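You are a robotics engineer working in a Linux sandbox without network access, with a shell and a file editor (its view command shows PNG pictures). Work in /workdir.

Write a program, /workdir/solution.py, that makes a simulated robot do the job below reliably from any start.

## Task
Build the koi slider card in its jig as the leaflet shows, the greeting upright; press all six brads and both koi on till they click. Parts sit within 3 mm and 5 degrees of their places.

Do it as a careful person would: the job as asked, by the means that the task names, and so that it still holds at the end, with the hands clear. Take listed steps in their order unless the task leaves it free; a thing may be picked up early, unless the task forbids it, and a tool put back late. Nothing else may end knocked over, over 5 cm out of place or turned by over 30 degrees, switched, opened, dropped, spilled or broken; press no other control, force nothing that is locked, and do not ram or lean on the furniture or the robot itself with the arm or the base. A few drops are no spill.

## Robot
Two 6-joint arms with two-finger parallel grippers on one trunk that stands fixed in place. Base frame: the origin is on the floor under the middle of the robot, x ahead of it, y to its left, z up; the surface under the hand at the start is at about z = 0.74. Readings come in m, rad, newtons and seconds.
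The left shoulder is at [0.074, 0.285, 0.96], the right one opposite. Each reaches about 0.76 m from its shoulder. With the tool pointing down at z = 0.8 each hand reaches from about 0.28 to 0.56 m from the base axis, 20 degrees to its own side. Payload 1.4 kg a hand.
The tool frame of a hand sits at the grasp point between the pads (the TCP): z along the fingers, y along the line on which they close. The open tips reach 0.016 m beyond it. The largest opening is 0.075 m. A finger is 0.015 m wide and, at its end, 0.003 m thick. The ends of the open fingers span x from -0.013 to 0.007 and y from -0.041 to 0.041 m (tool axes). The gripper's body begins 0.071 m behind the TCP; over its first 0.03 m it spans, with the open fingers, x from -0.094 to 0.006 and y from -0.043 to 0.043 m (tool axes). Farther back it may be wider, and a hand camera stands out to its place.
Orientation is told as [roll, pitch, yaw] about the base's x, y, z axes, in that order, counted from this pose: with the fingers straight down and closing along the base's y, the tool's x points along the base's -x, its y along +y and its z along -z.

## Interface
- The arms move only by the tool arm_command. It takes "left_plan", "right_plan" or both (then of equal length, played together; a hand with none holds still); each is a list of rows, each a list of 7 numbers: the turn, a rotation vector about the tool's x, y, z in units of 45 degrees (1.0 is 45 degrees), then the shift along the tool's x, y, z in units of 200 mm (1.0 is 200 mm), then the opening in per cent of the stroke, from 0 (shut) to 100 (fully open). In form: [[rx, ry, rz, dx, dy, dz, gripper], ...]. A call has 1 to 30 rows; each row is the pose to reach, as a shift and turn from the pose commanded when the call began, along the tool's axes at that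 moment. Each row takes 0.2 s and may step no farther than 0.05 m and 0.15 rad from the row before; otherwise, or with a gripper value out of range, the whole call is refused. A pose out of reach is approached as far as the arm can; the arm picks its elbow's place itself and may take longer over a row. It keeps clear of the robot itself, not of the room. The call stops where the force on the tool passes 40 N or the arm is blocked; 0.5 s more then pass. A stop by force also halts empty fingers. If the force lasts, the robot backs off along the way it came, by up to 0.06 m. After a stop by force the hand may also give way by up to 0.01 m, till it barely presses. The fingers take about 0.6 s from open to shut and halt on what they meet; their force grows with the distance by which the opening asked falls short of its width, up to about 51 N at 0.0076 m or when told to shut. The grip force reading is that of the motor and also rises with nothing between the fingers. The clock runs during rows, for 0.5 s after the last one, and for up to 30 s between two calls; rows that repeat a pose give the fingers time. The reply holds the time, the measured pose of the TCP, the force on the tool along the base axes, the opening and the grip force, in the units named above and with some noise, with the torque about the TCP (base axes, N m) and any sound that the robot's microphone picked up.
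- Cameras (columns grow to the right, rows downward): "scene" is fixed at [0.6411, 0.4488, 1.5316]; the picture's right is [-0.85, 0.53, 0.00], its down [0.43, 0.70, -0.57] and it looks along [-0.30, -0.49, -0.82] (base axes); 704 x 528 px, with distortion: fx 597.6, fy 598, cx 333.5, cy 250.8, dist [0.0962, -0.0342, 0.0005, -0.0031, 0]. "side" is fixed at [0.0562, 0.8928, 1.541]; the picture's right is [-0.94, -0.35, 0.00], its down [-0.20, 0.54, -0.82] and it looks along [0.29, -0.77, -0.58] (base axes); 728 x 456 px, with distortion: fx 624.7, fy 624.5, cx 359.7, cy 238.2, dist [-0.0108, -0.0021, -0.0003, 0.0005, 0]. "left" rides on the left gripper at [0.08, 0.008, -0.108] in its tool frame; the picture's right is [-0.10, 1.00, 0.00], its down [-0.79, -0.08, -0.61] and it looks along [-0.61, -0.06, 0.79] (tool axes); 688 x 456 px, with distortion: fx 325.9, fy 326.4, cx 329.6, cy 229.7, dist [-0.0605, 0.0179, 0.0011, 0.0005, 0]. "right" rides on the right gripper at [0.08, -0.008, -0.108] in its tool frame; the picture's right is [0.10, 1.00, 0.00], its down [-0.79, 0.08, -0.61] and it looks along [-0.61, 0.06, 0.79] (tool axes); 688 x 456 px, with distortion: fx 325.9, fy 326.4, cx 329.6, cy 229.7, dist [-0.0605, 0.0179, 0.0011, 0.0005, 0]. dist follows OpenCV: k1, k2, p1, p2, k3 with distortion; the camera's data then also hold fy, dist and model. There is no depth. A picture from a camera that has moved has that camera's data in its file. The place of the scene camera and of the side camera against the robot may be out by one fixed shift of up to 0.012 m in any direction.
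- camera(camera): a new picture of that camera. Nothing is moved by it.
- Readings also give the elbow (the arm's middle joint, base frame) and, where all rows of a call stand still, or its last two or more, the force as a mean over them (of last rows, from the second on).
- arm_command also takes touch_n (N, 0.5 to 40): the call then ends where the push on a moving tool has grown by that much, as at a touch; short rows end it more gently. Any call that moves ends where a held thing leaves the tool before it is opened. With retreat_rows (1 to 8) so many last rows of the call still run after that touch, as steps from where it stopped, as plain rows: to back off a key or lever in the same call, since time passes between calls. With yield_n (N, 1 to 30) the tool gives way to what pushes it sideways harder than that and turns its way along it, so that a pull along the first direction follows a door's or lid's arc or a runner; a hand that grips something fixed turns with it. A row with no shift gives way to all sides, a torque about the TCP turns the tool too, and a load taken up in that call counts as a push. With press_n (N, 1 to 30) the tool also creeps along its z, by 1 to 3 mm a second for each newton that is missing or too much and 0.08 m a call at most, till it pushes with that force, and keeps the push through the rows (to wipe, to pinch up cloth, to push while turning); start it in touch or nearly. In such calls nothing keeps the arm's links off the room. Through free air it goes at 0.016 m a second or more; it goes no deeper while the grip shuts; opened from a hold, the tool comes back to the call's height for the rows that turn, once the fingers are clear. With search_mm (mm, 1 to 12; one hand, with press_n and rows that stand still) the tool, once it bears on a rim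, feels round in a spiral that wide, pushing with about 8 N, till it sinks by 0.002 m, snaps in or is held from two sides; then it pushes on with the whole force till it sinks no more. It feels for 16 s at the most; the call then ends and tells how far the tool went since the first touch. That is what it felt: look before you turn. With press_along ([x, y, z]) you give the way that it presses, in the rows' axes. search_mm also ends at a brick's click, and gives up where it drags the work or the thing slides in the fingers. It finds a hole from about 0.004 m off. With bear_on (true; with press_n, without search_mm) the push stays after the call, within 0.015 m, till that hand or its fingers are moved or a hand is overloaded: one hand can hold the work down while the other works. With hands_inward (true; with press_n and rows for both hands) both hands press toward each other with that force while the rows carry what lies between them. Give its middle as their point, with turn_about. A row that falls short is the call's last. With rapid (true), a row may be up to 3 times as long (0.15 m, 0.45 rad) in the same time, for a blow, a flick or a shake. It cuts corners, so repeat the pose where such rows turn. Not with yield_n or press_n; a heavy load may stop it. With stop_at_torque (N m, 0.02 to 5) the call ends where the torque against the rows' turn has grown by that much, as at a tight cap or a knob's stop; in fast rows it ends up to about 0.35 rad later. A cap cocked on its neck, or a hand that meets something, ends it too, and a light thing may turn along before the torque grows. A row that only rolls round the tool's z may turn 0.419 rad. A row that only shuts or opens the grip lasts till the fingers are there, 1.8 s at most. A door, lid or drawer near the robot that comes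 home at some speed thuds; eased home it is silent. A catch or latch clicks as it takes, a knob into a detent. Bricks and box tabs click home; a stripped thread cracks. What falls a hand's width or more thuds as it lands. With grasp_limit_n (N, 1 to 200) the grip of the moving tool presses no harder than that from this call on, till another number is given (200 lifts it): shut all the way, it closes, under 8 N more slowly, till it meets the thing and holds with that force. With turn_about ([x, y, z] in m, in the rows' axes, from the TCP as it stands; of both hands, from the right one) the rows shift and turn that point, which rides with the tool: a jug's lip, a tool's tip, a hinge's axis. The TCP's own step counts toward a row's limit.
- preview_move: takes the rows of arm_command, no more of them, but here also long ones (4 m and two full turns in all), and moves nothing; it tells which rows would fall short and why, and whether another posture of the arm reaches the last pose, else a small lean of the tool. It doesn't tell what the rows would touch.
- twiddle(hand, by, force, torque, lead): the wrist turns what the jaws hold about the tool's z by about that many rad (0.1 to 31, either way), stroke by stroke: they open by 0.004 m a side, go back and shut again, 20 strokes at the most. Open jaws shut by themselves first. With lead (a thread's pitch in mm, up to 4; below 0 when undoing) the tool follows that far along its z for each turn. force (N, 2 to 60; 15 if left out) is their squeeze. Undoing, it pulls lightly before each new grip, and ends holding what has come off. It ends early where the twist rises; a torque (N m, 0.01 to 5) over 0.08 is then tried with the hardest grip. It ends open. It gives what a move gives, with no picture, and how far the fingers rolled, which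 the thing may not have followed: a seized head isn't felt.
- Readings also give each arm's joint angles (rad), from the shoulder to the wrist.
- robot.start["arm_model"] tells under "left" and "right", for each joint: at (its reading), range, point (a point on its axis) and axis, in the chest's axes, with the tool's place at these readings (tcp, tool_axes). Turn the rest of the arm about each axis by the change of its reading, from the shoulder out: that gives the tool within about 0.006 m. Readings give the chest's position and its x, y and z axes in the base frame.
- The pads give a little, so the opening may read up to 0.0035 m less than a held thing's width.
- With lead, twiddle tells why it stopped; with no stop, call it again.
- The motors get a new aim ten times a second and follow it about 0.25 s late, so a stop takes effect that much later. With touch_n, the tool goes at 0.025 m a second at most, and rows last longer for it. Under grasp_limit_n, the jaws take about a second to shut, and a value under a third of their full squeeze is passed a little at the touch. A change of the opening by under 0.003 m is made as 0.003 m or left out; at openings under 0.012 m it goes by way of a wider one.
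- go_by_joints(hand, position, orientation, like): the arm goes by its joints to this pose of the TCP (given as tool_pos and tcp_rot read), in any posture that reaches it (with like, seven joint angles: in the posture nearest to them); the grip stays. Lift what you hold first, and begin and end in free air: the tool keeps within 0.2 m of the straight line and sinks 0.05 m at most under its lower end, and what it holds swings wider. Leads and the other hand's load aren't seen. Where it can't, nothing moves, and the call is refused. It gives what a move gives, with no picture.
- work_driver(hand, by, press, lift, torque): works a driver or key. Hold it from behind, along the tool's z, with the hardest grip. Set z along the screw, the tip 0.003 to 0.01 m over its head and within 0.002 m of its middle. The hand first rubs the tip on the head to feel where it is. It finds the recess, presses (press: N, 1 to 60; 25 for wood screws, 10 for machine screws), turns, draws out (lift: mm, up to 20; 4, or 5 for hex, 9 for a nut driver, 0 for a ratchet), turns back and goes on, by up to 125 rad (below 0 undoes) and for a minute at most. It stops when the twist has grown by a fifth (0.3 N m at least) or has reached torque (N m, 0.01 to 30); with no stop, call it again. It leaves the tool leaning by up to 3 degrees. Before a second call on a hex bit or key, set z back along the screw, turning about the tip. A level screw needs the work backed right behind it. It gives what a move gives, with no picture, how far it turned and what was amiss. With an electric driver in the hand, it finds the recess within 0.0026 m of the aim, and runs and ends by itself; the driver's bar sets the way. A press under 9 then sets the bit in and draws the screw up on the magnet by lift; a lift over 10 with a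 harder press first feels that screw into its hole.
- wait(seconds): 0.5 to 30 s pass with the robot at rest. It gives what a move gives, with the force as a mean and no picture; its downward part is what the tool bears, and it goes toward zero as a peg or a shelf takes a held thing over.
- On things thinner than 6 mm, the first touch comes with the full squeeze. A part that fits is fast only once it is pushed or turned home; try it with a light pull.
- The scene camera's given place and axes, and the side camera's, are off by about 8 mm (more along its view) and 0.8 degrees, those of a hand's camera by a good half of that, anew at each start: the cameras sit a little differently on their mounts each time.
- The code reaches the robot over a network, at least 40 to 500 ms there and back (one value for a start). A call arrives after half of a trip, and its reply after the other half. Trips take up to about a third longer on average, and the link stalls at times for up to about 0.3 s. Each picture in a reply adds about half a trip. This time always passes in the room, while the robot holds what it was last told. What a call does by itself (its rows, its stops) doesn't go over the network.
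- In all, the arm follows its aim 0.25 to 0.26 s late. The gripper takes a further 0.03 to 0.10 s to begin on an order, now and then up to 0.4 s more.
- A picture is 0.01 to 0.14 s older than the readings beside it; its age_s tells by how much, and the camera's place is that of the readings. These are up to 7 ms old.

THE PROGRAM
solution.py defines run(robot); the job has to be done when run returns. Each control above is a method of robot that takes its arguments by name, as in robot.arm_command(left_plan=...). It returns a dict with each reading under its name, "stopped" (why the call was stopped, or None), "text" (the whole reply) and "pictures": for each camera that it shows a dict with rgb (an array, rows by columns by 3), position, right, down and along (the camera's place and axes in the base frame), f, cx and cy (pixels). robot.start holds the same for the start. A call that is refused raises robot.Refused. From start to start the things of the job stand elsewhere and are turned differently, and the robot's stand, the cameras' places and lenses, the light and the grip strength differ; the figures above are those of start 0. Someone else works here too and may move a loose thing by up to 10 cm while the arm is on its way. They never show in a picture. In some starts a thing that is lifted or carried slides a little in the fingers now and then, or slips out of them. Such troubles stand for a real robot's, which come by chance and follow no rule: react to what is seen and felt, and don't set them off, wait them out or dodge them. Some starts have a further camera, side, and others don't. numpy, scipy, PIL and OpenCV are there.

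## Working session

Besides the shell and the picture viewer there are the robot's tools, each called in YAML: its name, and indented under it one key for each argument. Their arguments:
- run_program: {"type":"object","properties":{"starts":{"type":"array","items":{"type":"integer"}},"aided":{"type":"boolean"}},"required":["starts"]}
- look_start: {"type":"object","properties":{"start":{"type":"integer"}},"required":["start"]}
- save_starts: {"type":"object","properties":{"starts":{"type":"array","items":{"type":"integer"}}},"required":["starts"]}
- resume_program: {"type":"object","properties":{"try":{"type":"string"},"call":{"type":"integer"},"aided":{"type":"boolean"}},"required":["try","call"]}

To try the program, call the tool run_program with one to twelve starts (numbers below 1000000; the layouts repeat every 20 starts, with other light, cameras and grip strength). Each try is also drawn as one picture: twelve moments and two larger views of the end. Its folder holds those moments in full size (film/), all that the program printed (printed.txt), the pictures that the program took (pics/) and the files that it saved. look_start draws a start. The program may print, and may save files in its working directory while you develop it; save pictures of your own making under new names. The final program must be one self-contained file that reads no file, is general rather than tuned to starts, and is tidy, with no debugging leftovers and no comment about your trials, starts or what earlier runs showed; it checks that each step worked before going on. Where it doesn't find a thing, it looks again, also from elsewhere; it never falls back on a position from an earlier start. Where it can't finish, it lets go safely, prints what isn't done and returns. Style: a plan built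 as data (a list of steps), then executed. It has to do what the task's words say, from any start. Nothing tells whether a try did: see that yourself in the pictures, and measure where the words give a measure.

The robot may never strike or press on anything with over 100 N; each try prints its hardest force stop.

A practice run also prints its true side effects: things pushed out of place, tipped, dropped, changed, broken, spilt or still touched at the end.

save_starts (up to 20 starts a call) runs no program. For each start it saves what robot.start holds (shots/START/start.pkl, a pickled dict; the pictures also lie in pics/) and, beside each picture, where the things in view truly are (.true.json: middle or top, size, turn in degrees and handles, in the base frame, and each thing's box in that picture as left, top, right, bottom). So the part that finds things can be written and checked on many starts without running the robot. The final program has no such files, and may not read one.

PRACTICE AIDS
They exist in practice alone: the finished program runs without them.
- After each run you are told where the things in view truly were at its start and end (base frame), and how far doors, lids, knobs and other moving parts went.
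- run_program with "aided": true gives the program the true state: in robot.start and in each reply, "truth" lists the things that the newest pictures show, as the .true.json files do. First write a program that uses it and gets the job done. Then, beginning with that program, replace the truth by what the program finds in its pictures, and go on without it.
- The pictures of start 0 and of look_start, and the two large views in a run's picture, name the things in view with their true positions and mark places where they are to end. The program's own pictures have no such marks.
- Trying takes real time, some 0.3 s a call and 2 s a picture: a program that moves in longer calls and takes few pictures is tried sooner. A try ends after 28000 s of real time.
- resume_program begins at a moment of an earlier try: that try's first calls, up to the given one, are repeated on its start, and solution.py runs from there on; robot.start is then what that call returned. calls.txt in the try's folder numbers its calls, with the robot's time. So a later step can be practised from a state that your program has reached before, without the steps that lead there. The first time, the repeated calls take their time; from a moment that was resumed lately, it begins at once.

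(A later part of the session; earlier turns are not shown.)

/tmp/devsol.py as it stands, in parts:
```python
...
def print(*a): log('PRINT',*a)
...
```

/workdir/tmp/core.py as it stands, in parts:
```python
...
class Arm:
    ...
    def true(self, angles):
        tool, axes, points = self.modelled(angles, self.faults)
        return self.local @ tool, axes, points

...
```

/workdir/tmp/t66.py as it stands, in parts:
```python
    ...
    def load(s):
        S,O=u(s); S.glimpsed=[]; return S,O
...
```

```bash
cd /workdir; cat src/b_shapes.py
```

```text
# ---------------------------------------------------------------- shapes
# A shape is a list of convex solids, each a pair of its corners and its colour.

# The table and what shows through a hole may have any colour.
COLOURS = dict(any=(130, 137, 133), wood=(190, 165, 110), white=(226, 231, 214),
               blue=(68, 110, 179), teal=(59, 177, 175), mint=(150, 215, 172),
               amber=(248, 194, 120), black=(46, 49, 47), green=(76, 148, 65),
               orange=(222, 112, 45), peach=(225, 190, 135), shade=(125, 115, 90),
               brass=(150, 110, 31), gold=(150, 110, 30), finger=(52, 53, 49))
TABLE_HEIGHT = 740
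BOARD_X, BOARD_Y, BOARD_THICK = (-210, 100), (-360, 360), 9
CARD_HALF, CARD_TOP, RAIL_TOP, PIN_TOP, BRAD_TOP = np.array([69, 92]), 3, 10, 19, 11.5
LEAFLET_FOOT, LEAFLET_SLOPE = 132, 0.45
ROWS = dict(far=44, middle=0, near=-44)
LANES = dict(far=22, near=-22)
PIN_Y = dict(left=74, right=-74)
WORD_GAPS = (33, 4, -18.3)       # along the banner's y, in "GO WITH THE FLOW"
RACKS = (((-41, 89), -245), ((-195, 90), 245))


def prism(outline, low, high):
    return np.array([(x, y, z) for z in (low, high) for x, y in outline], float)


def block(xs, ys, low, high):
    return prism(list(itertools.product(xs, ys)), low, high)


def ring(radius, x=0, y=0):
    angle = np.arange(24) * np.pi / 12
    return np.c_[x + radius * np.cos(angle), y + radius * np.sin(angle)]


def lathe(profile, x=0, y=0):
    return np.vstack([np.c_[ring(radius, x, y), np.full(24, z)] for radius, z in profile])


def punched(solids, top):
    return solids + [(lathe([(2.4, top + 0.01)], 0, y), 'any') for y in PIN_Y.values()]


def band(colour, near, far):
    ends = [(block((-21, 21), (24.5 * s, 89 * s), 0, 3), colour) for s in (-1, 1)]
    return punched(ends + [(block((near, far), (-25, 25), 0, 3), colour)], 3)


def banner():
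    halves = [[(0, -83.5), (10 * s, -87), (10 * s, 87), (0, 83.5)] for s in (-1, 1)]
    return punched([(prism(half, 0, 3), 'white') for half in halves], 3)


def koi():
    """Its origin is under the middle of its socket; its head points along -y."""
    body = np.array([(0.8, -22.2), (3.8, -20), (5.6, -17), (6.7, -13), (6.9, -8), (6.3, -3), (5.1, 3), (3.5, 9),
                     (1.2, 18.2), (-1.9, 18.2), (-3.8, 14), (-5.1, 9), (-6, 3), (-5.9, -3), (-5.4, -8),
                     (-4.5, -13), (-3.2, -17), (-1.7, -20)])
    solids = [(prism(body, 9, 9.01), 'orange'), (prism(body * 1.03, 6, 9), 'peach'),
              (lathe([(7.5, 0), (7.5, 5.9)]), 'shade'),
              (prism(ring(1) * (3.1, 3.7) + (1.3, -7.5), 9, 9.02), 'white'),
              (prism(ring(1) * (2.5, 3.2) + (-1.1, 4.5), 9, 9.02), 'white')]
    for s in (-1, 1):
        tail = [(0, 16), (2.8 * s, 16.3), (7 * s, 22), (8.9 * s, 28.7), (0, 25.3)]
        fin = [(6 * s, -2), (11.8 * s, -0.8), (10.7 * s, -8), (6 * s, -10.5)]
        solids += [(prism(tail, 6, 8.9), 'peach'), (prism(fin, 6, 8.9), 'peach')]
    return solids


def card():
    top = CARD_TOP
    solids = [(block(*np.outer(CARD_HALF, (-1, 1)), 0, top), 'white')]
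    for x, colour in zip(ROWS.values(), ('mint', 'teal', 'blue')):
        solids.append((block((x - 12, x + 12), (-88, 88), top, top + 0.01), colour))
    for x in LANES.values():
        solids.append((prism(np.vstack([ring(8, x, 23), ring(8, x, -23)]), top, top + 0.01), 'amber'))
    return solids


def jig():
    """The board with all that is fixed on it."""
    solids = [(block(BOARD_X, BOARD_Y, -BOARD_THICK, 0), 'wood')] + card()
    for s, t in itertools.product((-1, 1), repeat=2):
        solids += [(block((50 * s, 79 * s), (92.5 * t, 101 * t), 0, 7), 'wood'),
                   (block((69.5 * s, 79 * s), (71 * t, 101 * t), 0, 7), 'wood'),
                   (block((14 * s, 30 * s), (34.5 * t, 41 * t), CARD_TOP, 6.9), 'white')]
    for (xs, y), side in itertools.product(RACKS, (-45, 45)):
        solids.append((block(xs, (y + side - 4, y + side + 4), 0, RAIL_TOP), 'wood'))
    for x, y in itertools.product((-90, -160), (-190, -290)):
        solids.append((lathe([(11, 0), (11, 8)], x, y), 'wood'))
    for x, y in itertools.product(ROWS.values(), PIN_Y.values()):
        for low, high in ((CARD_TOP, 6.9), (6.9, 9.9), (9.9, 12.9)):
            solids.append((lathe([(2, low), (2, high)], x, y), 'brass'))
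        solids.append((lathe([(2, 12.9), (2, 16), (0.6, PIN_TOP)], x, y), 'brass'))
    return solids


SHAPES = {
    'strip': punched([(block((-8, 8), (-85, 85), 0, 4), 'black')], 4),
    'mint band': band('mint', -15.3, 21),
    'teal band': band('teal', -15.3, 15.3),
    'blue band': band('blue', -21, 15.3),
    'banner': banner(),
    'lily pad': [(lathe([(16.8, 0), (16.8, 3)]), 'green'), (lathe([(2.5, 3.01)]), 'any')],
    'slider': [(lathe([(13, 0), (13, 3)]), 'white'), (lathe([(5, 3), (5, 6.9)]), 'white'),
               (lathe([(5, 6.9), (5, 13)]), 'white')],
    'brad': [(lathe([(7, 0), (7, 7.8), (6, 9.8), (3.5, 11.1), (1, BRAD_TOP)]), 'gold')],
    'koi': koi(),
}

STROKE = 75
# Cuts through a finger in the tool's frame: z; x of the camera's side and of the flank;
# y of the outer face and of the flank's inner edge, both counted from the pad.
FINGER = np.array([(16, 5.4, -3.7, 2, 0), (15.06, 7.06, -5.43, 2.52, 0), (0.9, 6.77, -17.72, 5.24, 0),
                   (-11.45, 6.96, -28.85, 7.31, 0.77), (-28.8, 7.25, -42.4, 14.21, 1.4),
                   (-49, 7.22, -66, 22.74, 2), (-66, 9, -93, 28, 2.5)])
PAD_HALF, PAD_THICK, PAD_END = 7.5, 3, 16.5          # a square block within the rounded fingertip
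BODY = [(block((-94, 8), (-45, 45), -100, -66), 'finger')]
CAMERA_CASE = ((63, -95), (80, -95), (97, -95), (104, -104), (111, -113), (77, -140))     # x and z of its outline
# Points on the camera's line of sight to the fingertips.
SIGHT = np.linspace((80, 0, -108), (24, 0, -24), 20)
# The plate on which both arms stand, in the robot's frame; it overhangs the table.
LEDGE_FRONT, LEDGE_Z = 165, (785, 860)
LEDGE = [(block((0, LEDGE_FRONT), (-440, 440), *LEDGE_Z), 'finger')]


def fingers(opening):
    cuts = [[(near, 0, z), (near, outer, z), (flank, max(outer, inner), z), (flank, inner, z)]
            for z, near, flank, outer, inner in FINGER]
    return [((np.array(a + b) + (0, opening / 2, 0)) * (1, s, 1), 'finger')
            for a, b in zip(cuts, cuts[1:]) for s in (-1, 1)]


def hand_points(opening):
    """Points all over the fingers, the gripper's body and its camera, in the tool's frame."""
    levels = np.r_[PAD_END, 13:-12:-3, -16:-67:-10]
    flanks, outers = (np.interp(-levels, -FINGER[:, 0], FINGER[:, i]) for i in (2, 3))
    points = [(x, s * (opening / 2 + y), z) for z, flank, outer in zip(levels, flanks, outers)
              for x in np.linspace(PAD_HALF, min(flank, -PAD_HALF), 6)
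              for y in (0, max(outer, PAD_THICK)) for s in (-1, 1)]
    points += itertools.product(np.linspace(-114, 10, 6), (-45, 0, 45), (-68, -100))
    points += [(x, y, z) for x, z in CAMERA_CASE for y in range(-30, 31, 10)]
    return np.array(points, float)


OPEN_HAND = hand_points(STROKE)


@dataclass(eq=False)
class Thing:
    kind: str
    solids: list
    pose: np.ndarray
    seen: int = 0                                    # how many edge points its last measure rested on
    outlines: list = field(default_factory=list)     # of a brad, since it was last moved
    doubts: int = 0                                  # signs that a brad, which looks upright, is on its head

    def corners(self):
        return put(self.pose, np.vstack([corners for corners, _ in self.solids]))

    def layer(self, corners):
        """The height by which one of its solids is drawn over others; a slight tilt does not reorder them."""
        up = (0, 0, 1) if self.pose[2, 2] > 0.9 else self.pose[2, :3]
        return self.pose[2, 3] + (corners @ up).max()


class Relief:
    """How high things stand over each mm of the table, widened by a margin.

    The leaflet's ends are not known, but a part that lies beyond its foot shows a narrow bay of free table.
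    """
    CORNER = np.array([-450, -600])

    def __init__(self, things, margin=0, part=None):
        self.cells, self.feet = np.full((1200, 800), -BOARD_THICK, np.float32), np.full(1200, LEAFLET_FOOT)
        if part:
            x, y, _ = part.corners().T
            bay = abs(np.arange(1200) + self.CORNER[1] - y.mean()) < np.ptp(y) / 2 + 28
            self.feet[bay] = max(LEAFLET_FOOT, x.max() + 10)
        solids = [put(thing.pose, corners) for thing in things for corners, _ in thing.solids]
        for corners in sorted(solids, key=lambda corners: corners[:, 2].max()):
            flat = ((corners[:, :2] - self.CORNER) * 16).astype(np.int32)
            cv2.fillConvexPoly(self.cells, cv2.convexHull(flat), corners[:, 2].max(), shift=4)
        self.cells = cv2.dilate(self.cells, cv2.getStructuringElement(cv2.MORPH_ELLIPSE, (2 * margin + 1,) * 2))

    def index(self, points):
        index = np.clip(np.rint(points[..., :2] - self.CORNER).astype(int), 0, (799, 1199))
        return index[..., 1], index[..., 0]

    def at(self, points):
        return self.cells[self.index(points)]

    def settle(self, pose, points):
        """How a level part with these points on its underside would come to rest: its middle as low as can be."""
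        lifts = self.at(put(pose, points)) - points[:, 2]
        bounds = [(None, None), (-0.6, 0.6), (-0.6, 0.6)]
        height, x, y = linprog((1, 0, 0), -np.insert(points[:, :2], 0, 1, 1), -lifts, bounds=bounds).x
        return raised(pose, height - pose[2, 3]) @ frame(vector=np.arctan((y, -x, 0)))

    def room(self, poses, points):
        """How far these points clear everything at each pose, the leaning leaflet included."""
        points = np.einsum('nij,kj->nki', poses[:, :3, :3], points) + poses[:, None, :3, 3]
        rows, columns = self.index(points)
        leaflet = (points[..., 0] - self.feet[rows]) / LEAFLET_SLOPE - BOARD_THICK
        return (points[..., 2] - np.maximum(self.cells[rows, columns], leaflet)).min(1)


def underside(solids):
    """Points all over the lower faces of a shape, a little inside its outline."""
    grid = np.array(list(itertools.product(range(-20, 21, 2), range(-88, 89, 2), [0])), float)
    grid[:, 2] = -Relief([Thing('mirrored', solids, np.diag([0.9, 0.9, -1, 1]))]).at(grid)
    return grid[grid[:, 2] < BOARD_THICK - 1]


UNDERSIDES = {name: underside(solids) for name, solids in SHAPES.items()}
```

```bash
cd /workdir; cat src/e_scene.py
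```

```text
# ---------------------------------------------------------------- finding things

@dataclass(frozen=True)
class Grip:
    width: float                 # between the pads
    tips: tuple = (-1.5, 0.45)   # how far over the part's underside the fingertips may end, best first
    offsets: tuple = (0,)        # where along the part's length their middle may be
    yaws: tuple = (90, 270)      # of the tool, in degrees
    cost: float = 0.0
    roll_cost: float = 0.0       # for a part that the pads of a rolled tool would cock


@dataclass(frozen=True)
class Kind:
    count: int
    turns: float                 # the turn after which it looks the same; 0 if round
    heights: tuple               # at which it may lie
    grips: list
    drop: float = 0.0            # how far over its seat it may be let go

    @property
    def width(self):
        return min(grip.width for grip in self.grips)

    @property
    def long(self):
        return len(self.grips[0].offsets) > 1


LOW, RACKED = (0, -BOARD_THICK), (RAIL_TOP, 0, -BOARD_THICK)
ALONG = (0, -22, 22, -32, 32, -45, 45, -60, 60)
BESIDE_NOTCH = [Grip(42, offsets=(-29, 29, -45, 45, -60, 60))]
KINDS = {
    'strip': Kind(3, np.pi, RACKED, [Grip(16, offsets=ALONG)], 9),
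    'mint band': Kind(1, 2 * np.pi, RACKED, BESIDE_NOTCH, 7),
    'teal band': Kind(1, np.pi, RACKED, BESIDE_NOTCH, 7),
    'blue band': Kind(1, 2 * np.pi, RACKED, BESIDE_NOTCH, 7),
    'banner': Kind(1, np.pi, RACKED, [Grip(20, offsets=ALONG)], 4),
    'lily pad': Kind(2, 0, RACKED, [Grip(33, yaws=tuple(np.linspace(90, 450, 14, endpoint=False)))], 4),
    'koi': Kind(2, 2 * np.pi, (8,) + LOW, [Grip(50, (3,), (3,), (0, 180)), Grip(23.6, (5,), (-2.5,), cost=1)]),
    'slider': Kind(2, 0, LOW, [Grip(10, (6.5,), roll_cost=4)]),
    'brad': Kind(6, 0, LOW, [Grip(14, (2.2, 3.3, 4.4))]),
}
WORK_AREA = ((BOARD_X[0] - 120, LEAFLET_FOOT), (BOARD_Y[0] - 120, BOARD_Y[1] + 120))
BRAD_AREA = ((WORK_AREA[0][0], LEAFLET_FOOT + 100), WORK_AREA[1])
BRAD_MIDDLE, OVERTURN = (0, 0, 4.5), frame((0, 0, BRAD_TOP), (np.pi, 0, 0))
# A brad stands, lies on its head, lies on its side or leans on an edge; each with how unlikely that is.
BRAD_RESTS = [(np.eye(3), 0), (turn((np.pi, 0, 0)), 3)] + [
    (turn((0, 0, yaw)) @ turn((slant, 0, 0)), odds)
    for slant, odds in ((np.pi / 2, 4), (0.7, 8)) for yaw in np.radians(np.arange(0, 360, 10))]
# A toppled slider stands on its post, or lies on its rim and post.
SLIDER_TOPPLES = [frame((0, 0, 3), (0, 0, yaw)) @ frame(vector=(slant, 0, 0)) @ frame((0, 0, -3))
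                  for slant, yaw in np.radians([(180, 0)] + [(129, yaw) for yaw in range(0, 360, 30)])]
# How a part may differ from a guess at its pose: if it lies level, if it rests on an edge and if it has toppled.
LEVEL, TIPPED = spread(20, 20, 0.3, 0.002, 0.002, 0.3), spread(3, 3, 1, 0.12, 0.12, 0.05)
TOPPLED = spread(6, 6, 2, 0.2, 0.2, 0.2)
# Tool poses from which the left hand looks the board over: x, y, z, yaw, lean. The right mirrors them.
SURVEY = [(-60, 60, 190, 0, 0), (-130, 230, 170, 0, 0.2), (-40, 320, 130, 0, -0.25),
          (-40, 260, 150, 1.57, 0), (-40, 110, 130, 1.57, 0.3), (0, 20, 70, 1.57, -0.3),
          (-40, 90, 130, -1.57, -0.3), (0, -20, 70, -1.57, 0.3), (-150, 60, 70, -0.8, 0), (20, 60, 70, 0, -0.4)]


def lay_brad(outlines, heights, relief):
    """The misfit and the pose of the resting brad that suits these outlines best."""
    turns, odds = map(np.array, zip(*BRAD_RESTS))
    corners, found = turns @ SHAPES['brad'][0][0].T, []
    slope = np.vstack([weights @ normals for normals, _, weights in outlines])
    misses = np.vstack([weights @ (offsets - (normals @ corners).max(2)).T for normals, offsets, weights in outlines])
    for height in heights:
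        z = height - corners[:, 2].min(1)
        rest = misses - slope[:, 2:] * z
        xy = np.linalg.lstsq(slope[:, :2], rest, rcond=None)[0]
        under = relief.at((xy.T + (turns @ BRAD_MIDDLE)[:, :2])[:, None] + ring(4)) - height
        borne = (np.abs(under).min(1) < 1.5) & (under.max(1) < 2.5)
        misfit = ((slope[:, :2] @ xy - rest) ** 2).sum(0) / len(outlines) + odds + 20 * ~borne
        k = misfit.argmin()
        found.append((misfit[k], frame((*xy[:, k], z[k]), Rotation.from_matrix(turns[k]).as_rotvec())))
    return min(found, key=lambda option: option[0])


class Scene:
    """What lies where on the board, as the hands' cameras have shown it."""

    def __init__(self, robot):
        self.robot = robot
        self.arms = []
        self.arms += [Arm(robot, side, self.arms) for side in ('left', 'right')]
        self.jig = Thing('jig', jig(), np.eye(4))
        self.loose, self.built, self.glimpsed = [], [], []
        self.held, self.in_hand, self.working, self.lost = None, None, None, None

    @property
    def things(self):
        return [self.jig] + self.built + self.loose

    def park(self, arm):
        self.rise(arm, 110)
        arm.travel(arm.parking(arm.sign))

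    def rise(self, arm, height):
        """Lifts the tool straight up to this height, or as near to it as the arm reaches.

        After a stop the robot's aim is known only once the hand hangs free again.
        """
        tool = arm.tool
        goals = np.array([raised(tool, lift) for lift in np.arange(height - tool[2, 3], 2, -10)])
        if len(goals):
            reached = arm.solve(goals, arm.angles, arm.true)[1]
            if reached.any():
                arm.move(goals[reached][0])
        if arm.adrift:
            arm.play([arm.command] * 3)
            arm.command, arm.adrift = arm.reading, False
            self.rise(arm, height)

    def use(self, arm):
        if self.working not in (arm, None):
            self.park(self.working)
        self.working = arm

    def find_board(self):
        """Finds the card roughly; if the first pictures miss it, again with the arms drawn in."""
        pictures = self.robot.start['pictures']
        for _ in range(3):
            hits = []
            for picture in pictures.values():
                view = View(picture)
                view.pose = self.arms[0].stand @ view.pose
                hits.append(view.find_card(((50, 950), (-650, 650)), np.radians(np.arange(-40, 41, 4))))
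            score, pose = max(hits, key=lambda hit: hit[0])
            located = score > 0.6
            for arm in self.arms:
                if located:
                    arm.stand = inv(pose) @ arm.stand
                self.park(arm)
            if located:
                return
            pictures = {name: self.robot.camera(camera=name)['pictures'][name] for name in pictures}
        raise Trouble('the base card is not in sight')

    def look(self, arm, landmarks=()):
        """Takes a picture with the hand's camera and finds that camera's pose from what is fixed and the landmarks."""
        view = arm.picture()
        if arm.width > STROKE - 1 and len(arm.eyes) < 9:
            arm.sight_fingers(view)
        view.hide(arm.hand())
        view.hide(arm.ledge())
        expected, doubt = view.pose, arm.camera_doubt()
        if not arm.records:
            score, pose = view.find_card(((-220, 220), (-220, 220)), np.radians(np.arange(-12, 13, 2)))
            if score < 0.45:
                return None
            view.pose = inv(pose) @ view.pose
        self.follow_hand(arm)
        view.balance(self.things)
        unsure, first = 8 * np.sqrt(np.trace(doubt[:3, :3])), view.pose
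        fixed = [thing for thing in (self.jig, *self.built, *landmarks) if thing is not self.held]
        reaches = [reach for reach in (25, 15, 9, 5) if reach < unsure] + [4, 3]
        fit = view.fit(self.things, fixed, view, doubt, reaches, expected)
        if fit.support < 0.65:
            view.pose = first
            wider = view.fit(self.things, fixed, view, 6 * doubt, (20, 12, 7, 4, 3), expected)
            fit = wider if wider.support > fit.support + 0.08 else fit
        view.pose = fit.pose
        if fit.seen > 30 and fit.support > 0.5:
            arm.learn(fit)
        elif unsure > 20 or fit.seen > 100 and fit.support < 0.35:
            return None
        else:
            view.pose = expected
        self.follow_hand(arm)
        return view

    def follow_hand(self, arm):
        if self.held:
            self.held.pose = arm.tool @ self.in_hand

    def others(self, part):
        return [thing for thing in self.things if thing is not part]

    def around(self, part, margin, headroom):
        """The relief of all but the part. A band tips off its strip at a touch, so it counts as so much higher."""
        return Relief([replace(thing, pose=raised(thing.pose, headroom * thing.kind.endswith('band')))
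                       for thing in self.others(part)], margin)

    def fit_part(self, view, part, doubt, reaches):
        if not KINDS[part.kind].turns and doubt is not TOPPLED:
            doubt = doubt * np.outer(*[(1, 1, 1, 0.1, 0.1, 0.001)] * 2)
        return view.fit(self.others(part) + [part], [part], part, doubt, reaches)

    def measure(self, view, part, relief):
        """Fits a part to the picture: level at each height where it may lie, as it would settle, or toppled."""
        start, points = frame(part.pose[:3, 3], (0, 0, np.arctan2(*part.pose[1::-1, 0]))), UNDERSIDES[part.kind]
        best, was_toppled = Fit(start, np.zeros((6, 6)), 0, 0.0), tilt(part.pose) > 1

        def air(pose):
            lowest = replace(part, pose=pose).corners() if tilt(pose) > 1 else put(pose, points)
            return (lowest[:, 2] - relief.at(lowest)).min()

        def seen_at(pose, height):
            ray = put(pose, (0, 0, 3)) - view.pose[:3, 3]
            return moved(pose, ray * (height - pose[2, 3]) / ray[2])

        def guesses():
            if was_toppled:
                yield part.pose, TOPPLED
            heights = {*KINDS[part.kind].heights, round(start[2, 3] - air(start))}
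            for height in sorted(heights, key=lambda height: abs(height - start[2, 3])):
                yield seen_at(start, height), LEVEL
            settled = relief.settle(seen_at(best.pose, relief.settle(best.pose, points)[2, 3]), points)
            if tilt(settled) > 0.04 and best.support > 0.25:
                yield settled, TIPPED
            if part.kind == 'slider' and best.seen >= 25 and best.support < 0.65:
                for pose in start @ SLIDER_TOPPLES:
                    for _ in range(3):
                        pose = seen_at(pose, pose[2, 3] - 0.7 * air(pose))
                    yield pose, TOPPLED
        for part.pose, doubt in guesses():
            fit = self.fit_part(view, part, doubt, (12, 6, 3, 3))
            borne = abs(air(part.pose)) < 2.5
            if not borne:
                fit.support *= 0.7
            if doubt is TOPPLED and not was_toppled:
                fit.support *= 0.8
            if fit.worth >= 1.05 * best.worth:
                best = fit
            if borne and fit.support > 0.9:
                break
        part.pose = best.pose
        if part.kind == 'banner' and self.sure(best) and view.reading_way(part.pose) < -0.05:
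            part.pose = part.pose @ frame(vector=(0, 0, np.pi))
        return best

    @staticmethod
    def sure(fit):
        return (fit.seen >= 25 and fit.support > 0.65
                and np.linalg.eigvalsh(inv(inv(fit.information + inv(LEVEL))[:2, :2]))[0] > 2)

    def missing(self):
        kinds = [thing.kind for thing in self.things]
        return [name for name, kind in KINDS.items() if kinds.count(name) < kind.count]

    def update(self, view):
        """Measures the loose parts anew, forgets those that are gone and adds those not known yet."""
        self.update_brads(view)
        for part in [part for part in self.loose if part.kind != 'brad' and part is not self.held]:
            seen, before = len(view.edges(self.things, [part])[0]), part.pose
            if seen >= max(25, 0.5 * part.seen):
                fit = self.measure(view, part, Relief(self.others(part)))
                if self.sure(fit):
                    part.seen = fit.seen
                else:
                    part.pose = before
                    if fit.support < 0.4 and seen >= 35:
                        self.loose.remove(part)
        for name in self.missing():
            if name != 'brad':
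                self.discover(view, name)

    def update_brads(self, view):
        """Gives each outline of a brad to the known brad that it suits, or to a new one.

        One beyond the leaflet's foot may be a drawing: it counts only once three pictures agree on it.
        """
        brads = [part for part in self.loose + self.glimpsed if part.kind == 'brad' and part is not self.held]
        rest = [thing for thing in self.things if thing not in brads]
        relief, sighted, pinned = Relief(rest), [], [part for part in self.built if part.kind == 'brad']
        for place, outline in view.brads(rest):
            near = [brad for brad in brads if norm(brad.pose[:2, 3] - place[:2]) < 30 and brad not in sighted]
            heights = {*LOW, *relief.at(place + np.c_[ring(8), np.zeros(24)]).clip(None, 13)}
            options = [(*lay_brad(brad.outlines[-7:] + [outline], heights, relief), brad) for brad in near]
            misfit, pose, brad = min(options, key=lambda option: option[0], default=(np.inf, None, None))
            if misfit > 45:
                (misfit, pose), brad = lay_brad([outline], heights, relief), Thing('brad', SHAPES['brad'], None)
            inside = all(low < at < high for at, (low, high) in zip(pose[:2, 3], BRAD_AREA))
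            if misfit < 45 and inside and all(norm(gap(other.pose, pose)[:2]) > 9 for other in sighted + pinned):
                brad.pose = pose
                brad.outlines.append(outline)
                sighted.append(brad)
        for brad in [brad for brad in sighted if brad not in self.loose]:
            self.glimpsed = [other for other in self.glimpsed if other is not brad]
            if brad.pose[0, 3] > LEAFLET_FOOT and len(brad.outlines) < 3:
                self.glimpsed.append(brad)
            else:
                self.loose = [part for part in self.loose if part in sighted or part not in brads
                              or norm(gap(part.pose, brad.pose)[:2]) > 11] + [brad]

    def discover(self, view, name):
        kind = KINDS[name]
        grain, step = (2.5, 5) if kind.long else (1.5, 15)
        yaws = np.arange(-kind.turns / 2, kind.turns / 2 + 0.01, np.radians(step))
        for pose in view.spot(SHAPES[name], self.things, kind.heights[0], WORK_AREA, yaws, grain):
            part = Thing(name, SHAPES[name], pose)
            fit = self.measure(view, part, Relief(self.things))
            before_robot = put(inv(self.arms[0].base), part.corners())[:, 0].min() > LEDGE_FRONT
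            twins = view.draw([other for other in self.things if other.kind == name])[0] > 0
            if (self.sure(fit) and before_robot and name in self.missing()
                    and twins[view.draw([part])[0] > 0].mean() < 0.4):
                part.seen = fit.seen
                self.loose.append(part)

    def viewpoint(self, arm, x, y, z, yaw, lean):
        """The survey's pose, drawn in towards the shoulder as far as the arm needs."""
        pose = tool_pose((x, y * arm.sign, z), yaw * arm.sign, lean)
        inward = (put(arm.stand, arm.points[0] + (230, 0, 0)) - pose[:3, 3]) * (1, 1, 0)
        goals = [moved(pose, inward * share) for share in np.linspace(0, 1, 11)]
        angles, reached = arm.postures(goals)
        reached &= angles[:, 2] > Arm.EASY_BEND
        return goals[reached.argmax()] if reached.any() else None

    def views_of(self, point):
        """Yields pictures of a point from up to three sides."""
        yaws = np.radians(np.arange(-180, 180, 30))
        relief, choices = Relief(self.things + [self.arms[0].ledge()], 5), []
        for arm, lean in itertools.product(self.arms, (0, -0.5, 0.5)):
            tools = aloft([tool_pose(point, yaw, lean) for yaw in yaws], OPEN_HAND, 60)
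            tools[:, :2, 3] -= tools[:, :2, 2] * ((tools[:, 2, 3] - point[2]) / -tools[:, 2, 2])[:, None]
            costs = posture_costs(arm, tools, relief.room(tools, np.vstack([OPEN_HAND, SIGHT])) > 3)
            choices += [(cost + 2 * (arm is not self.working), yaw, arm, tool)
                        for cost, yaw, tool in zip(costs, yaws, tools) if cost < np.inf]
        for _ in range(3):
            if choices:
                _, yaw, arm, tool = min(choices, key=lambda choice: choice[0])
                choices = [(cost + 2 * max(np.cos(other - yaw), 0), other, arm, pose)
                           for cost, other, whose, pose in choices if whose is arm and pose is not tool]
                self.use(arm)
                self.rise(arm, 60)
                arm.opening = STROKE
                arm.travel(tool)
                view = self.look(arm)
                if view:
                    yield view

    def look_around(self, point):
        for view in self.views_of(point):
            self.update(view)

    def survey(self, sought=None):
        """Looks the whole board over, or only till no part of the sought kind is missing."""
        self.glimpsed = []
        for arm in sorted(self.arms, key=lambda arm: arm is not self.working):
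            self.use(arm)
            self.rise(arm, 70)
            arm.opening = STROKE
            for station in SURVEY:
                goal = self.viewpoint(arm, *station)
                if goal is not None:
                    arm.travel(goal)
                    view = self.look(arm)
                    if view and len(arm.records) > 1:
                        self.update(view)
                        if sought and sought not in self.missing():
                            return
```

```bash
cd /workdir; cat src/g_job.py
```

```text
# ---------------------------------------------------------------- the job

@dataclass(frozen=True)
class Step:
    action: str                  # 'lay', 'press' till it clicks, or 'straighten' what is already on
    kind: str
    where: str
    seat: tuple

    def __str__(self):
        return f'{self.action} {self.kind} {self.where}'


def pin(row, end, height):
    return ROWS[row], PIN_Y[end], height


PLAN = (
    [Step('lay', 'strip', f'on the {row} pins', (x, 0, CARD_TOP)) for row, x in ROWS.items()]
    + [Step('lay', 'slider', f'in the {lane} lane', (x, 0, CARD_TOP)) for lane, x in LANES.items()]
    + [Step('lay', f'{colour} band', f'on the {row} strip', (ROWS[row], 0, 7))
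       for colour, row in (('mint', 'far'), ('teal', 'middle'), ('blue', 'near'))]
    + [Step('lay', 'lily pad', f'on the far {end} pin', pin('far', end, 10)) for end in PIN_Y]
    + [Step('lay', 'banner', 'on the near pins', (ROWS['near'], 0, 10))]
    + [Step('press', 'brad', f'on the {row} {end} pin', pin(row, end, 10 if row == 'middle' else 13))
       for row in ROWS for end in PIN_Y]
    + [Step(action, 'koi', f'on the {lane} slider', (x, 0, 10.5))
       for action in ('press', 'straighten') for lane, x in LANES.items()]
)
ATTEMPTS, SEARCHES, STRAIGHTENINGS = 18, 2, 5
GRIP_FORCE, PRESS_FORCES = 30, (16, 21, 26, 30)
# Shifts, along the fingers' width and their closing line, with which a part is tried on its pins.
FEELERS = ((0, 0), (0, 0), (1.4, 0), (-1.4, 0), (0, 1.4), (0, -1.4), (2.8, 0), (-2.8, 0), (4.2, 0), (-4.2, 0))
# How a part may differ from what is known of it: at rest, in a lane, once gripped, in the fingers, and after
# sliding in them. The last three count along the fingers' width, their closing line and the vertical.
RESTING = spread(1.2, 1.2, 0.6, 0.002, 0.002, 0.05)
IN_LANE = spread(1.2, 4, 0.2, 0.002, 0.002, 0.05)
GRIPPED = spread(0.8, 1, 1, 0.004, 0.004, 0.03)
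STEADY = spread(0.5, 0.5, 0.7, 0.004, 0.004, 0.01)
SLID = spread(1.2, 0.5, 2.5, 0.004, 0.04, 0.015)
PADS = (0, 0, 13)            # where they hold a part, in the tool's frame
GRIP_RISE = 1.0              # the squeeze lifts a part by about so much
HEADROOM = 1.2               # left between the fingers and a band
PLACE_TOLERANCE, TURN_TOLERANCE = 2.2, np.radians(3)


class Job(Scene):

    def clear_height(self, tool):
        points = OPEN_HAND
        if self.held:
            corners = put(self.in_hand @ inv(self.held.pose), self.held.corners())
            points = np.vstack([hand_points(self.working.width), corners])
        return aloft(tool, points)

    def lift(self, arm):
        self.rise(arm, self.clear_height(arm.tool)[2, 3])

    def watch(self, arm):
        view = self.look(arm, [part for part in self.loose if part.seen or part.outlines])
        if view is None:
            raise Trouble('the board is not in sight')
        return view

    # Picking

    def confirm(self, arm, part, reaches):
        """Measures the part that is to be gripped anew; it must still be where it was.

        A hidden part, or a brad whose outline is unclear, is left to the grip to confirm.
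        """
        view, before = self.watch(arm), part.pose
        fit = self.fit_part(view, part, RESTING, reaches)
        if fit.seen >= 25 and fit.support < 0.6 and KINDS[part.kind].turns:
            part.pose = before
            tipped = self.fit_part(view, part, TIPPED, (12, 6, 3, 3))
            fit = tipped if tipped.support > max(0.75, fit.support + 0.3) else fit
            part.pose = fit.pose
        if fit.seen < 10 or fit.support < 0.5 and part.kind == 'brad' and view.shows_brad(before):
            part.pose = before
        elif fit.support < 0.5 or norm(gap(before, part.pose) * (1, 1, 1, 0, 0, 60)) > 4:
            part.pose = before
            self.forget(part)
            self.update(view)
            raise Trouble(f'the {part.kind} is not where it was')
        if part.kind == 'brad' and tilt(part.pose) < 0.2 and fit.seen >= 40 and view.shows_hole(part.pose):
            part.doubts += 2
            raise Trouble('the brad is on its head')

    def approach(self, move, opening):
        """Brings the fingers, so wide open, down beside the part."""
        arm, part = move.arm, move.part
        self.use(arm)
        self.lift(arm)
        arm.opening = STROKE
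        arm.travel(self.clear_height(part.pose @ move.hold))
        self.confirm(arm, part, (12, 6, 3, 3))
        arm.opening = opening + 12
        arm.lower(raised(part.pose @ move.hold, 16), 8)
        self.confirm(arm, part, (6, 3, 3))
        arm.opening = opening
        if arm.lower(part.pose @ move.hold, 4) > (5 if part.kind == 'brad' else 2):
            raise Trouble(f'something is in the way beside the {part.kind}')

    def push_nearer(self, move):
        arm, part = move.arm, move.part
        self.approach(move, move.width)
        part.pose = move.seat
        self.forget(part)
        arm.sweep(move.seat @ move.hold)
        self.lift(arm)
        self.find_lost()

    def pick(self, move):
        arm, part = move.arm, move.part
        self.approach(move, move.width + GAP_TO_PICK)
        arm.grip(0, grasp_limit_n=GRIP_FORCE)
        if not -5.5 < arm.width - move.width < 2:
            raise Trouble(f'the grip on the {part.kind} failed')
        self.take(move)

    def take(self, move):
        """Finds how the part lies in the fingers, which have centred it between them."""
        arm, part = move.arm, move.part
        view, move.origin, closing = self.watch(arm), part.pose, arm.heading[:, 1]
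        aside = closing @ (put(arm.tool, PADS) - put(part.pose @ move.hold, PADS))
        part.pose = moved(part.pose, aside * closing + (0, 0, GRIP_RISE))
        self.fit_part(view, part, arm.across(GRIPPED), (8, 5, 3, 3))
        self.held, self.in_hand = part, inv(arm.tool) @ part.pose

    def holds(self, arm):
        return arm.width > 0.6 * KINDS[self.held.kind].width

    def check_held(self, arm):
        """Finds how the part lies in the fingers: it may have slid along them or swung between them."""
        part = self.held
        if not self.holds(arm):
            raise Trouble(f'the {part.kind} slipped out')
        view, pads = self.watch(arm), arm.tool @ frame(PADS)
        start = part.pose
        fit = self.fit_part(view, part, arm.across(STEADY), (5, 3, 3))
        needed = max(0.6, fit.support + 0.3)
        swings = np.radians((0, 5, -5, 10, -10, 15, -15, 20, -20) if KINDS[part.kind].turns else (0,))
        for swing in swings if fit.support < 0.48 else ():
            part.pose = pads @ frame(vector=(0, swing, 0)) @ inv(pads) @ start
            slid = self.fit_part(view, part, arm.across(SLID), (14, 7, 3, 3))
            if slid.support > needed and slid.seen > 0.6 * fit.seen:
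                fit, needed = slid, slid.support + 0.1
        part.pose = fit.pose
        self.in_hand = inv(arm.tool) @ part.pose

    # Placing

    def carry_to(self, arm, seat):
        if arm.tool[2, 3] + 12 < self.clear_height(arm.tool)[2, 3]:
            arm.move(raised(arm.tool, 12), pace=4)
        self.lift(arm)
        arm.travel(self.clear_height(seat @ inv(self.in_hand)))

    def hover(self, arm, seat, height):
        """Brings the held part this high over the seat; gives the tool's pose there and the drop the fingers need."""
        self.check_held(arm)
        arm.lower(raised(seat, height) @ inv(self.in_hand), 5)
        self.check_held(arm)
        goal, leaving = seat @ inv(self.in_hand), hand_points(arm.width + 1 + GAP_TO_LEAVE)
        return goal, max(0.5, 0.5 - self.around(self.held, 1, HEADROOM).room(goal[None], leaving)[0])

    def let_go(self, arm):
        """Opens the fingers as wide as there is room for, and lifts them off."""
        around, least = self.around(self.held, 2, 2 * HEADROOM), arm.width + 1 + GAP_TO_LEAVE
        wider = itertools.takewhile(lambda opening: around.room(arm.tool[None], hand_points(opening))[0] > 0,
                                    least + np.arange(4, 0.6 * arm.width + 1, 4))
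        arm.grip(min(max([least, *wider]), STROKE))
        self.held = None
        self.lift(arm)
        arm.grip(STROKE)

    def set_down(self, arm, place):
        part = self.held
        self.carry_to(arm, place)
        goal, drop = self.hover(arm, place, 14)
        arm.lower(raised(goal, drop), 3)
        self.let_go(arm)
        part.pose, part.outlines, part.doubts = place, [], part.doubts * (abs(place[2, 2]) > 0.98)
        if part.kind == 'slider' and tilt(place) > 0.2:
            self.forget(part)
            self.find_lost()

    def insert(self, arm, seat, click):
        """Brings the held part over its seat and down onto its pins or post."""
        entry = {'slider': 6, 'koi': 16}.get(self.held.kind, PIN_TOP) - seat[2, 3]
        self.carry_to(arm, seat)
        for along, across in FEELERS:
            goal, drop = self.hover(arm, moved(seat, arm.heading @ (along, across, 0)), entry + 10)
            drop *= not click
            if arm.lower(raised(goal, drop), 2.2, guided=entry - drop) < max(entry / 2 - drop, 1):
                return
            arm.move(raised(goal, entry + 18), pace=4)
        raise Trouble(f'the {self.held.kind} does not go on')

    def press_on(self, move, step):
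        """Sets the held part on its pin or post and presses harder and harder till the click is heard."""
        arm, part = move.arm, move.part
        arm.clicked, part.doubts = False, part.doubts + 1
        try:
            self.insert(arm, move.seat, click=True)
            arm.grip(0, grasp_limit_n=200)
            for force in PRESS_FORCES:
                if not arm.clicked:
                    arm.press(put(arm.tool, self.in_hand[:3, 3]), force)
            arm.relax()
            if not arm.clicked:
                raise Trouble(f'the {part.kind} does not click')
        finally:
            if arm.clicked:
                self.count_built(part, move.seat)
        if part.kind == 'koi':
            self.centre(arm, frame(step.seat))
        self.let_go(arm)

    def centre(self, arm, seat):
        """Slides and turns the gripped koi, which is fast on its slider, to its place in the lane."""
        koi = self.held
        for _ in range(5):
            view, miss = self.watch(arm), gap(seat, koi.pose)
            koi.pose = moved(seat, miss * (1, 1, 0, 0, 0, 1))
            self.fit_part(view, koi, IN_LANE, (8, 4, 3, 3))
            self.in_hand, miss = inv(arm.tool) @ koi.pose, gap(koi.pose, seat) * (1, 1, 0, 0, 0, 1)
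            if norm(miss[:2]) < 0.5 * PLACE_TOLERANCE and abs(miss[5]) < 0.5 * TURN_TOLERANCE:
                break
            goal = moved(koi.pose, miss) @ inv(self.in_hand)
            arm.glide(moved(arm.command, gap(arm.reading, arm.aim(goal))), 1, still=2)
        arm.relax()

    def sits(self, arm, part, seat):
        """Whether a picture shows the released part at its seat. Pins leave a part either there or far off."""
        pinned, part.pose = part.kind != 'slider', seat
        fit = self.fit_part(self.watch(arm), part, RESTING, (4, 3) if pinned else (10, 5, 3, 3))
        if pinned or fit.seen < 10:
            part.pose = seat
        if fit.seen >= 10 and fit.support < 0.45:
            self.forget(part)
            return False
        return norm(gap(seat, part.pose)[:2]) < PLACE_TOLERANCE

    def lay(self, move, step):
        self.insert(move.arm, move.seat, click=False)
        self.let_go(move.arm)
        if not self.sits(move.arm, move.part, frame(step.seat)):
            raise Trouble(f'the {step.kind} does not sit right')
        self.count_built(move.part, move.part.pose)

    def count_built(self, part, pose):
        part.pose = pose
        self.loose.remove(part)
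        self.built.append(part)

    # Steps

    def count_fallen(self, step):
        """Counts a part as built that was lost from sight or from the hand and has been found at the step's seat."""
        seat = frame(step.seat)
        for part in self.loose if step.action == 'lay' else ():
            if part.kind == step.kind and norm(gap(seat, part.pose) * (1, 1, 1, 0, 0, 50)) < PLACE_TOLERANCE:
                return self.count_built(part, seat)

    def in_lane(self, kind, step):
        return min((part for part in self.built if part.kind == kind),
                   key=lambda part: abs(part.pose[0, 3] - step.seat[0]))

    def locate(self, part, step):
        """Finds, from up to three sides, where along the step's lane a slider or its koi is; tells whether it did."""
        start, found = part.pose, []
        lane = frame((*step.seat[:2], step.seat[2] if part.kind == 'koi' else CARD_TOP))
        spins = np.radians((0, -12, 12, -24, 24) if part.kind == 'koi' else (0,))
        for view in self.views_of(put(start, (0, 0, 10))):
            fits = []
            for y, spin in itertools.product(np.arange(-20, 21, 5), spins):
                part.pose = moved(lane, (0, y, 0, 0, 0, spin))
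                fits.append(self.fit_part(view, part, IN_LANE, (5, 3, 3)))
            fit, part.pose = max(fits, key=lambda fit: fit.worth), start
            if fit.seen >= 10 and fit.support > 0.55:
                found.append(gap(lane, fit.pose) * (1, 1, 0, 0, 0, 1))
        if found:
            part.pose = moved(lane, np.median(found, 0))
        return bool(found)

    def seat_for(self, step):
        """Where the step's part belongs; for a koi that is over its slider, wherever that is in its lane."""
        if step.kind != 'koi':
            return frame(step.seat)
        slider = self.in_lane('slider', step)
        self.locate(slider, step)
        return frame((*slider.pose[:2, 3], step.seat[2]))

    def choose(self, step):
        """The next move for this step; it looks for the part again if none is known that can be moved.

        A part that lies astray on the card is in the way of the others, and is taken first.
        """
        def best():
            parts = [part for part in self.loose if part.kind == step.kind]
            for part in parts:
                if part.kind == 'brad' and part.doubts > 1 and tilt(part.pose) < 0.2:
                    part.pose = part.pose @ OVERTURN
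            astray = [[part] for part in parts if all(abs(part.pose[:2, 3]) < CARD_HALF)]
            return next(filter(None, (next_move(self, some, seat) for some in astray + [parts] if some)), None)
        seat = self.seat_for(step)
        move = best()
        if not move:
            self.survey(step.kind)
            move = best()
        if move and step.kind == 'brad' and len(move.part.outlines) < 3:
            self.look_around(put(move.part.pose, BRAD_MIDDLE))
            move = best()
        return move

    def forget(self, part):
        self.loose = [thing for thing in self.loose if thing is not part]
        self.lost = part.pose

    def find_lost(self):
        if self.lost is not None:
            place, self.lost = self.lost[:3, 3] * (1, 1, 0), None
            self.look_around(place)

    def recover(self, move):
        """Frees the hand after a failure, and looks where a part may have got to.

        A part that is fast is only let go: lifting it would lift the card.
        """
        arm, loose = move.arm, self.held in self.loose
        arm.failures.append((move.seat if self.held else move.part.pose) @ move.hold)
        if loose and self.holds(arm):
            move.seat = resting_place(self, arm, move.origin)
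            self.set_down(arm, move.seat)
        else:
            if loose:
                self.follow_hand(arm)
                self.forget(self.held)
            self.let_go(arm)
        self.find_lost()

    def make(self, move, step):
        if move.action == 'shove':
            return self.push_nearer(move)
        self.pick(move)
        if move.action == 'set down':
            self.set_down(move.arm, move.seat)
        elif step.action == 'press':
            self.press_on(move, step)
        else:
            self.lay(move, step)

    def mount(self, step):
        """Works at a step till its part sits; tells whether it does."""
        failed, searches, before = None, 0, len(self.built)
        for _ in range(ATTEMPTS):
            try:
                if failed:
                    self.recover(failed)
                    failed = None
                    self.count_fallen(step)
                if len(self.built) > before or searches == SEARCHES:
                    break
                failed = move = self.choose(step)
                if move:
                    self.make(move, step)
                failed, searches = None, searches + (not move)
            except Trouble as trouble:
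                print(f'{step}: {trouble}')
        return len(self.built) > before

    def straighten(self, step):
        """Grips a mounted koi again for as long as the pictures show it off its place; tells whether it sits."""
        koi, seat, aim = self.in_lane('koi', step), frame(step.seat), None
        for _ in range(STRAIGHTENINGS):
            try:
                if not self.locate(koi, step):
                    raise Trouble('the koi is not in sight')
                miss = gap(seat, koi.pose)
                if norm(miss[:2]) < PLACE_TOLERANCE and abs(miss[5]) < TURN_TOLERANCE:
                    return True
                move = carry(self, [koi], [seat], 0)
                if not move:
                    break
                self.pick(move)
                aim = seat if aim is None else moved(aim, (0, -0.7 * miss[1], 0))
                self.centre(move.arm, aim)
            except Trouble as trouble:
                print(f'{step}: {trouble}')
            self.let_go(self.working)
        return False

    def do(self, step):
        return self.straighten(step) if step.action == 'straighten' else self.mount(step)

    def withdraw(self):
        """Lets go of what is still held, as low as can be, and clears the hands."""
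        arm = self.working
        if self.held:
            room = Relief(self.others(self.held), 2).room(np.eye(4)[None], self.held.corners())[0]
            arm.lower(raised(arm.tool, 1 - room), 3)
            self.let_go(arm)
        if arm:
            self.park(arm)


def run(robot):
    job, left = Job(robot), list(PLAN)
    try:
        job.find_board()
        job.survey()
        while left and job.do(left[0]):
            left.pop(0)
    except Trouble as trouble:
        print(trouble)
    for _ in range(2):
        with suppress(Trouble):
            job.withdraw()
            break
    for step in left:
        print(f'not done: {step}')
```

```bash
cd /workdir; cat > tmp/wall.py <<'E'
import pickle,json,glob,numpy as np,cv2
from PIL import Image, ImageDraw
tiles=[]
for s in range(20):
    st=pickle.load(open(f'shots/{s}/start.pkl','rb'))
    things=[]
    for f in glob.glob(f'shots/{s}/pics/*.true.json'):
        d=json.load(open(f)); things+= d if isinstance(d,list) else d['things']
    strips=np.unique(np.round([t['centre'] for t in things if 'strip' in t['name']],4),axis=0)
    yaw=np.radians([t['yaw'] for t in things if 'strip' in t['name']][0]+90)
    yaw=(yaw+np.pi/2)%np.pi-np.pi/2
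    R=np.array([[np.cos(yaw),-np.sin(yaw)],[np.sin(yaw),np.cos(yaw)]])
    o=strips[:,:2].mean(0)-R@np.array([0.024,-0.245])
    print(s,len(strips),np.round(o,3),round(np.degrees(yaw),1))
    row=[]
    best=None
    xs=np.arange(-500,300,2.5); ys=np.arange(-300,-800,-2.5)
    X,Y=np.meshgrid(xs,ys,indexing='ij')
    P=np.c_[(np.c_[X.ravel(),Y.ravel()]/1000)@R.T+o,np.full(X.size,0.74)]
    for cam in ('scene','side','right'):
        if cam not in st['pictures']: continue
        p=st['pictures'][cam]
        A=np.array([p['right'],p['down'],p['along']]); Q=(P-np.array(p['position']))@A.T
        K=np.array([[p['f'],0,p['cx']],[0,p.get('fy',p['f']),p['cy']],[0,0,1]])
        uv=cv2.projectPoints(Q,np.zeros(3),np.zeros(3),K,np.array(p.get('dist',[0]*5),float))[0].reshape(-1,2)
        uv[(Q[:,2]<0.05)|(np.hypot(Q[:,0],Q[:,1])>1.3*Q[:,2])]=-10
        im=cv2.remap(np.ascontiguousarray(p['rgb']),uv[:,0].reshape(X.shape).astype(np.float32),uv[:,1].reshape(X.shape).astype(np.float32),cv2.INTER_LINEAR)
        cover=(im.sum(2)>0).mean()
        if cam=='scene' or (best[0]<0.5 and cover>best[0]): best=(cover,im)
    im=Image.fromarray(np.clip(best[1]*1.5,0,255).astype(np.uint8)[::-1])
    d=ImageDraw.Draw(im)
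    for y in range(-400,-800,-100):
        u=(-300-y)/2.5; d.line([u,0,u,12],fill=(255,0,0)); d.line([u,308,u,320],fill=(255,0,0)); d.text((u+2,12),str(-y),fill=(255,255,0))
    d.text((3,3),str(s),fill=(0,255,255))
    sh=R.T@(np.array([0.074,-0.285])-o)*1000
    u,v=(-300-sh[1])/2.5,320-(sh[0]+500)/2.5
    d.ellipse([u-3,v-3,u+3,v+3],outline=(255,0,255))
    tiles.append(im)
w,h=tiles[0].size
o=Image.new('RGB',(7*w,3*h))
for i,t in enumerate(tiles): o.paste(t,((i%7)*w,(i//7)*h))
o.save('tmp/walls.png')
E
python3 tmp/wall.py
```

```text
0 3 [ 0.487 -0.055] 0.0
1 3 [0.487 0.095] 0.0
2 3 [ 0.387 -0.055] 0.0
3 3 [ 0.587 -0.055] 0.0
4 3 [ 0.537 -0.005] 0.0
5 3 [ 0.487 -0.005] 0.0
6 3 [0.587 0.095] 0.0
7 3 [ 0.487 -0.005] 0.0
8 3 [ 0.537 -0.005] 0.0
9 3 [0.537 0.145] 0.0
10 3 [0.537 0.095] 0.0
11 3 [ 0.537 -0.055] 0.0
12 3 [0.487 0.045] 0.0
13 3 [0.487 0.145] 0.0
14 3 [ 0.437 -0.055] 0.0
15 3 [ 0.437 -0.055] 0.0
16 3 [0.537 0.045] 0.0
17 3 [0.487 0.145] 0.0
18 3 [ 0.437 -0.055] 0.0
19 3 [0.487 0.095] 0.0
```

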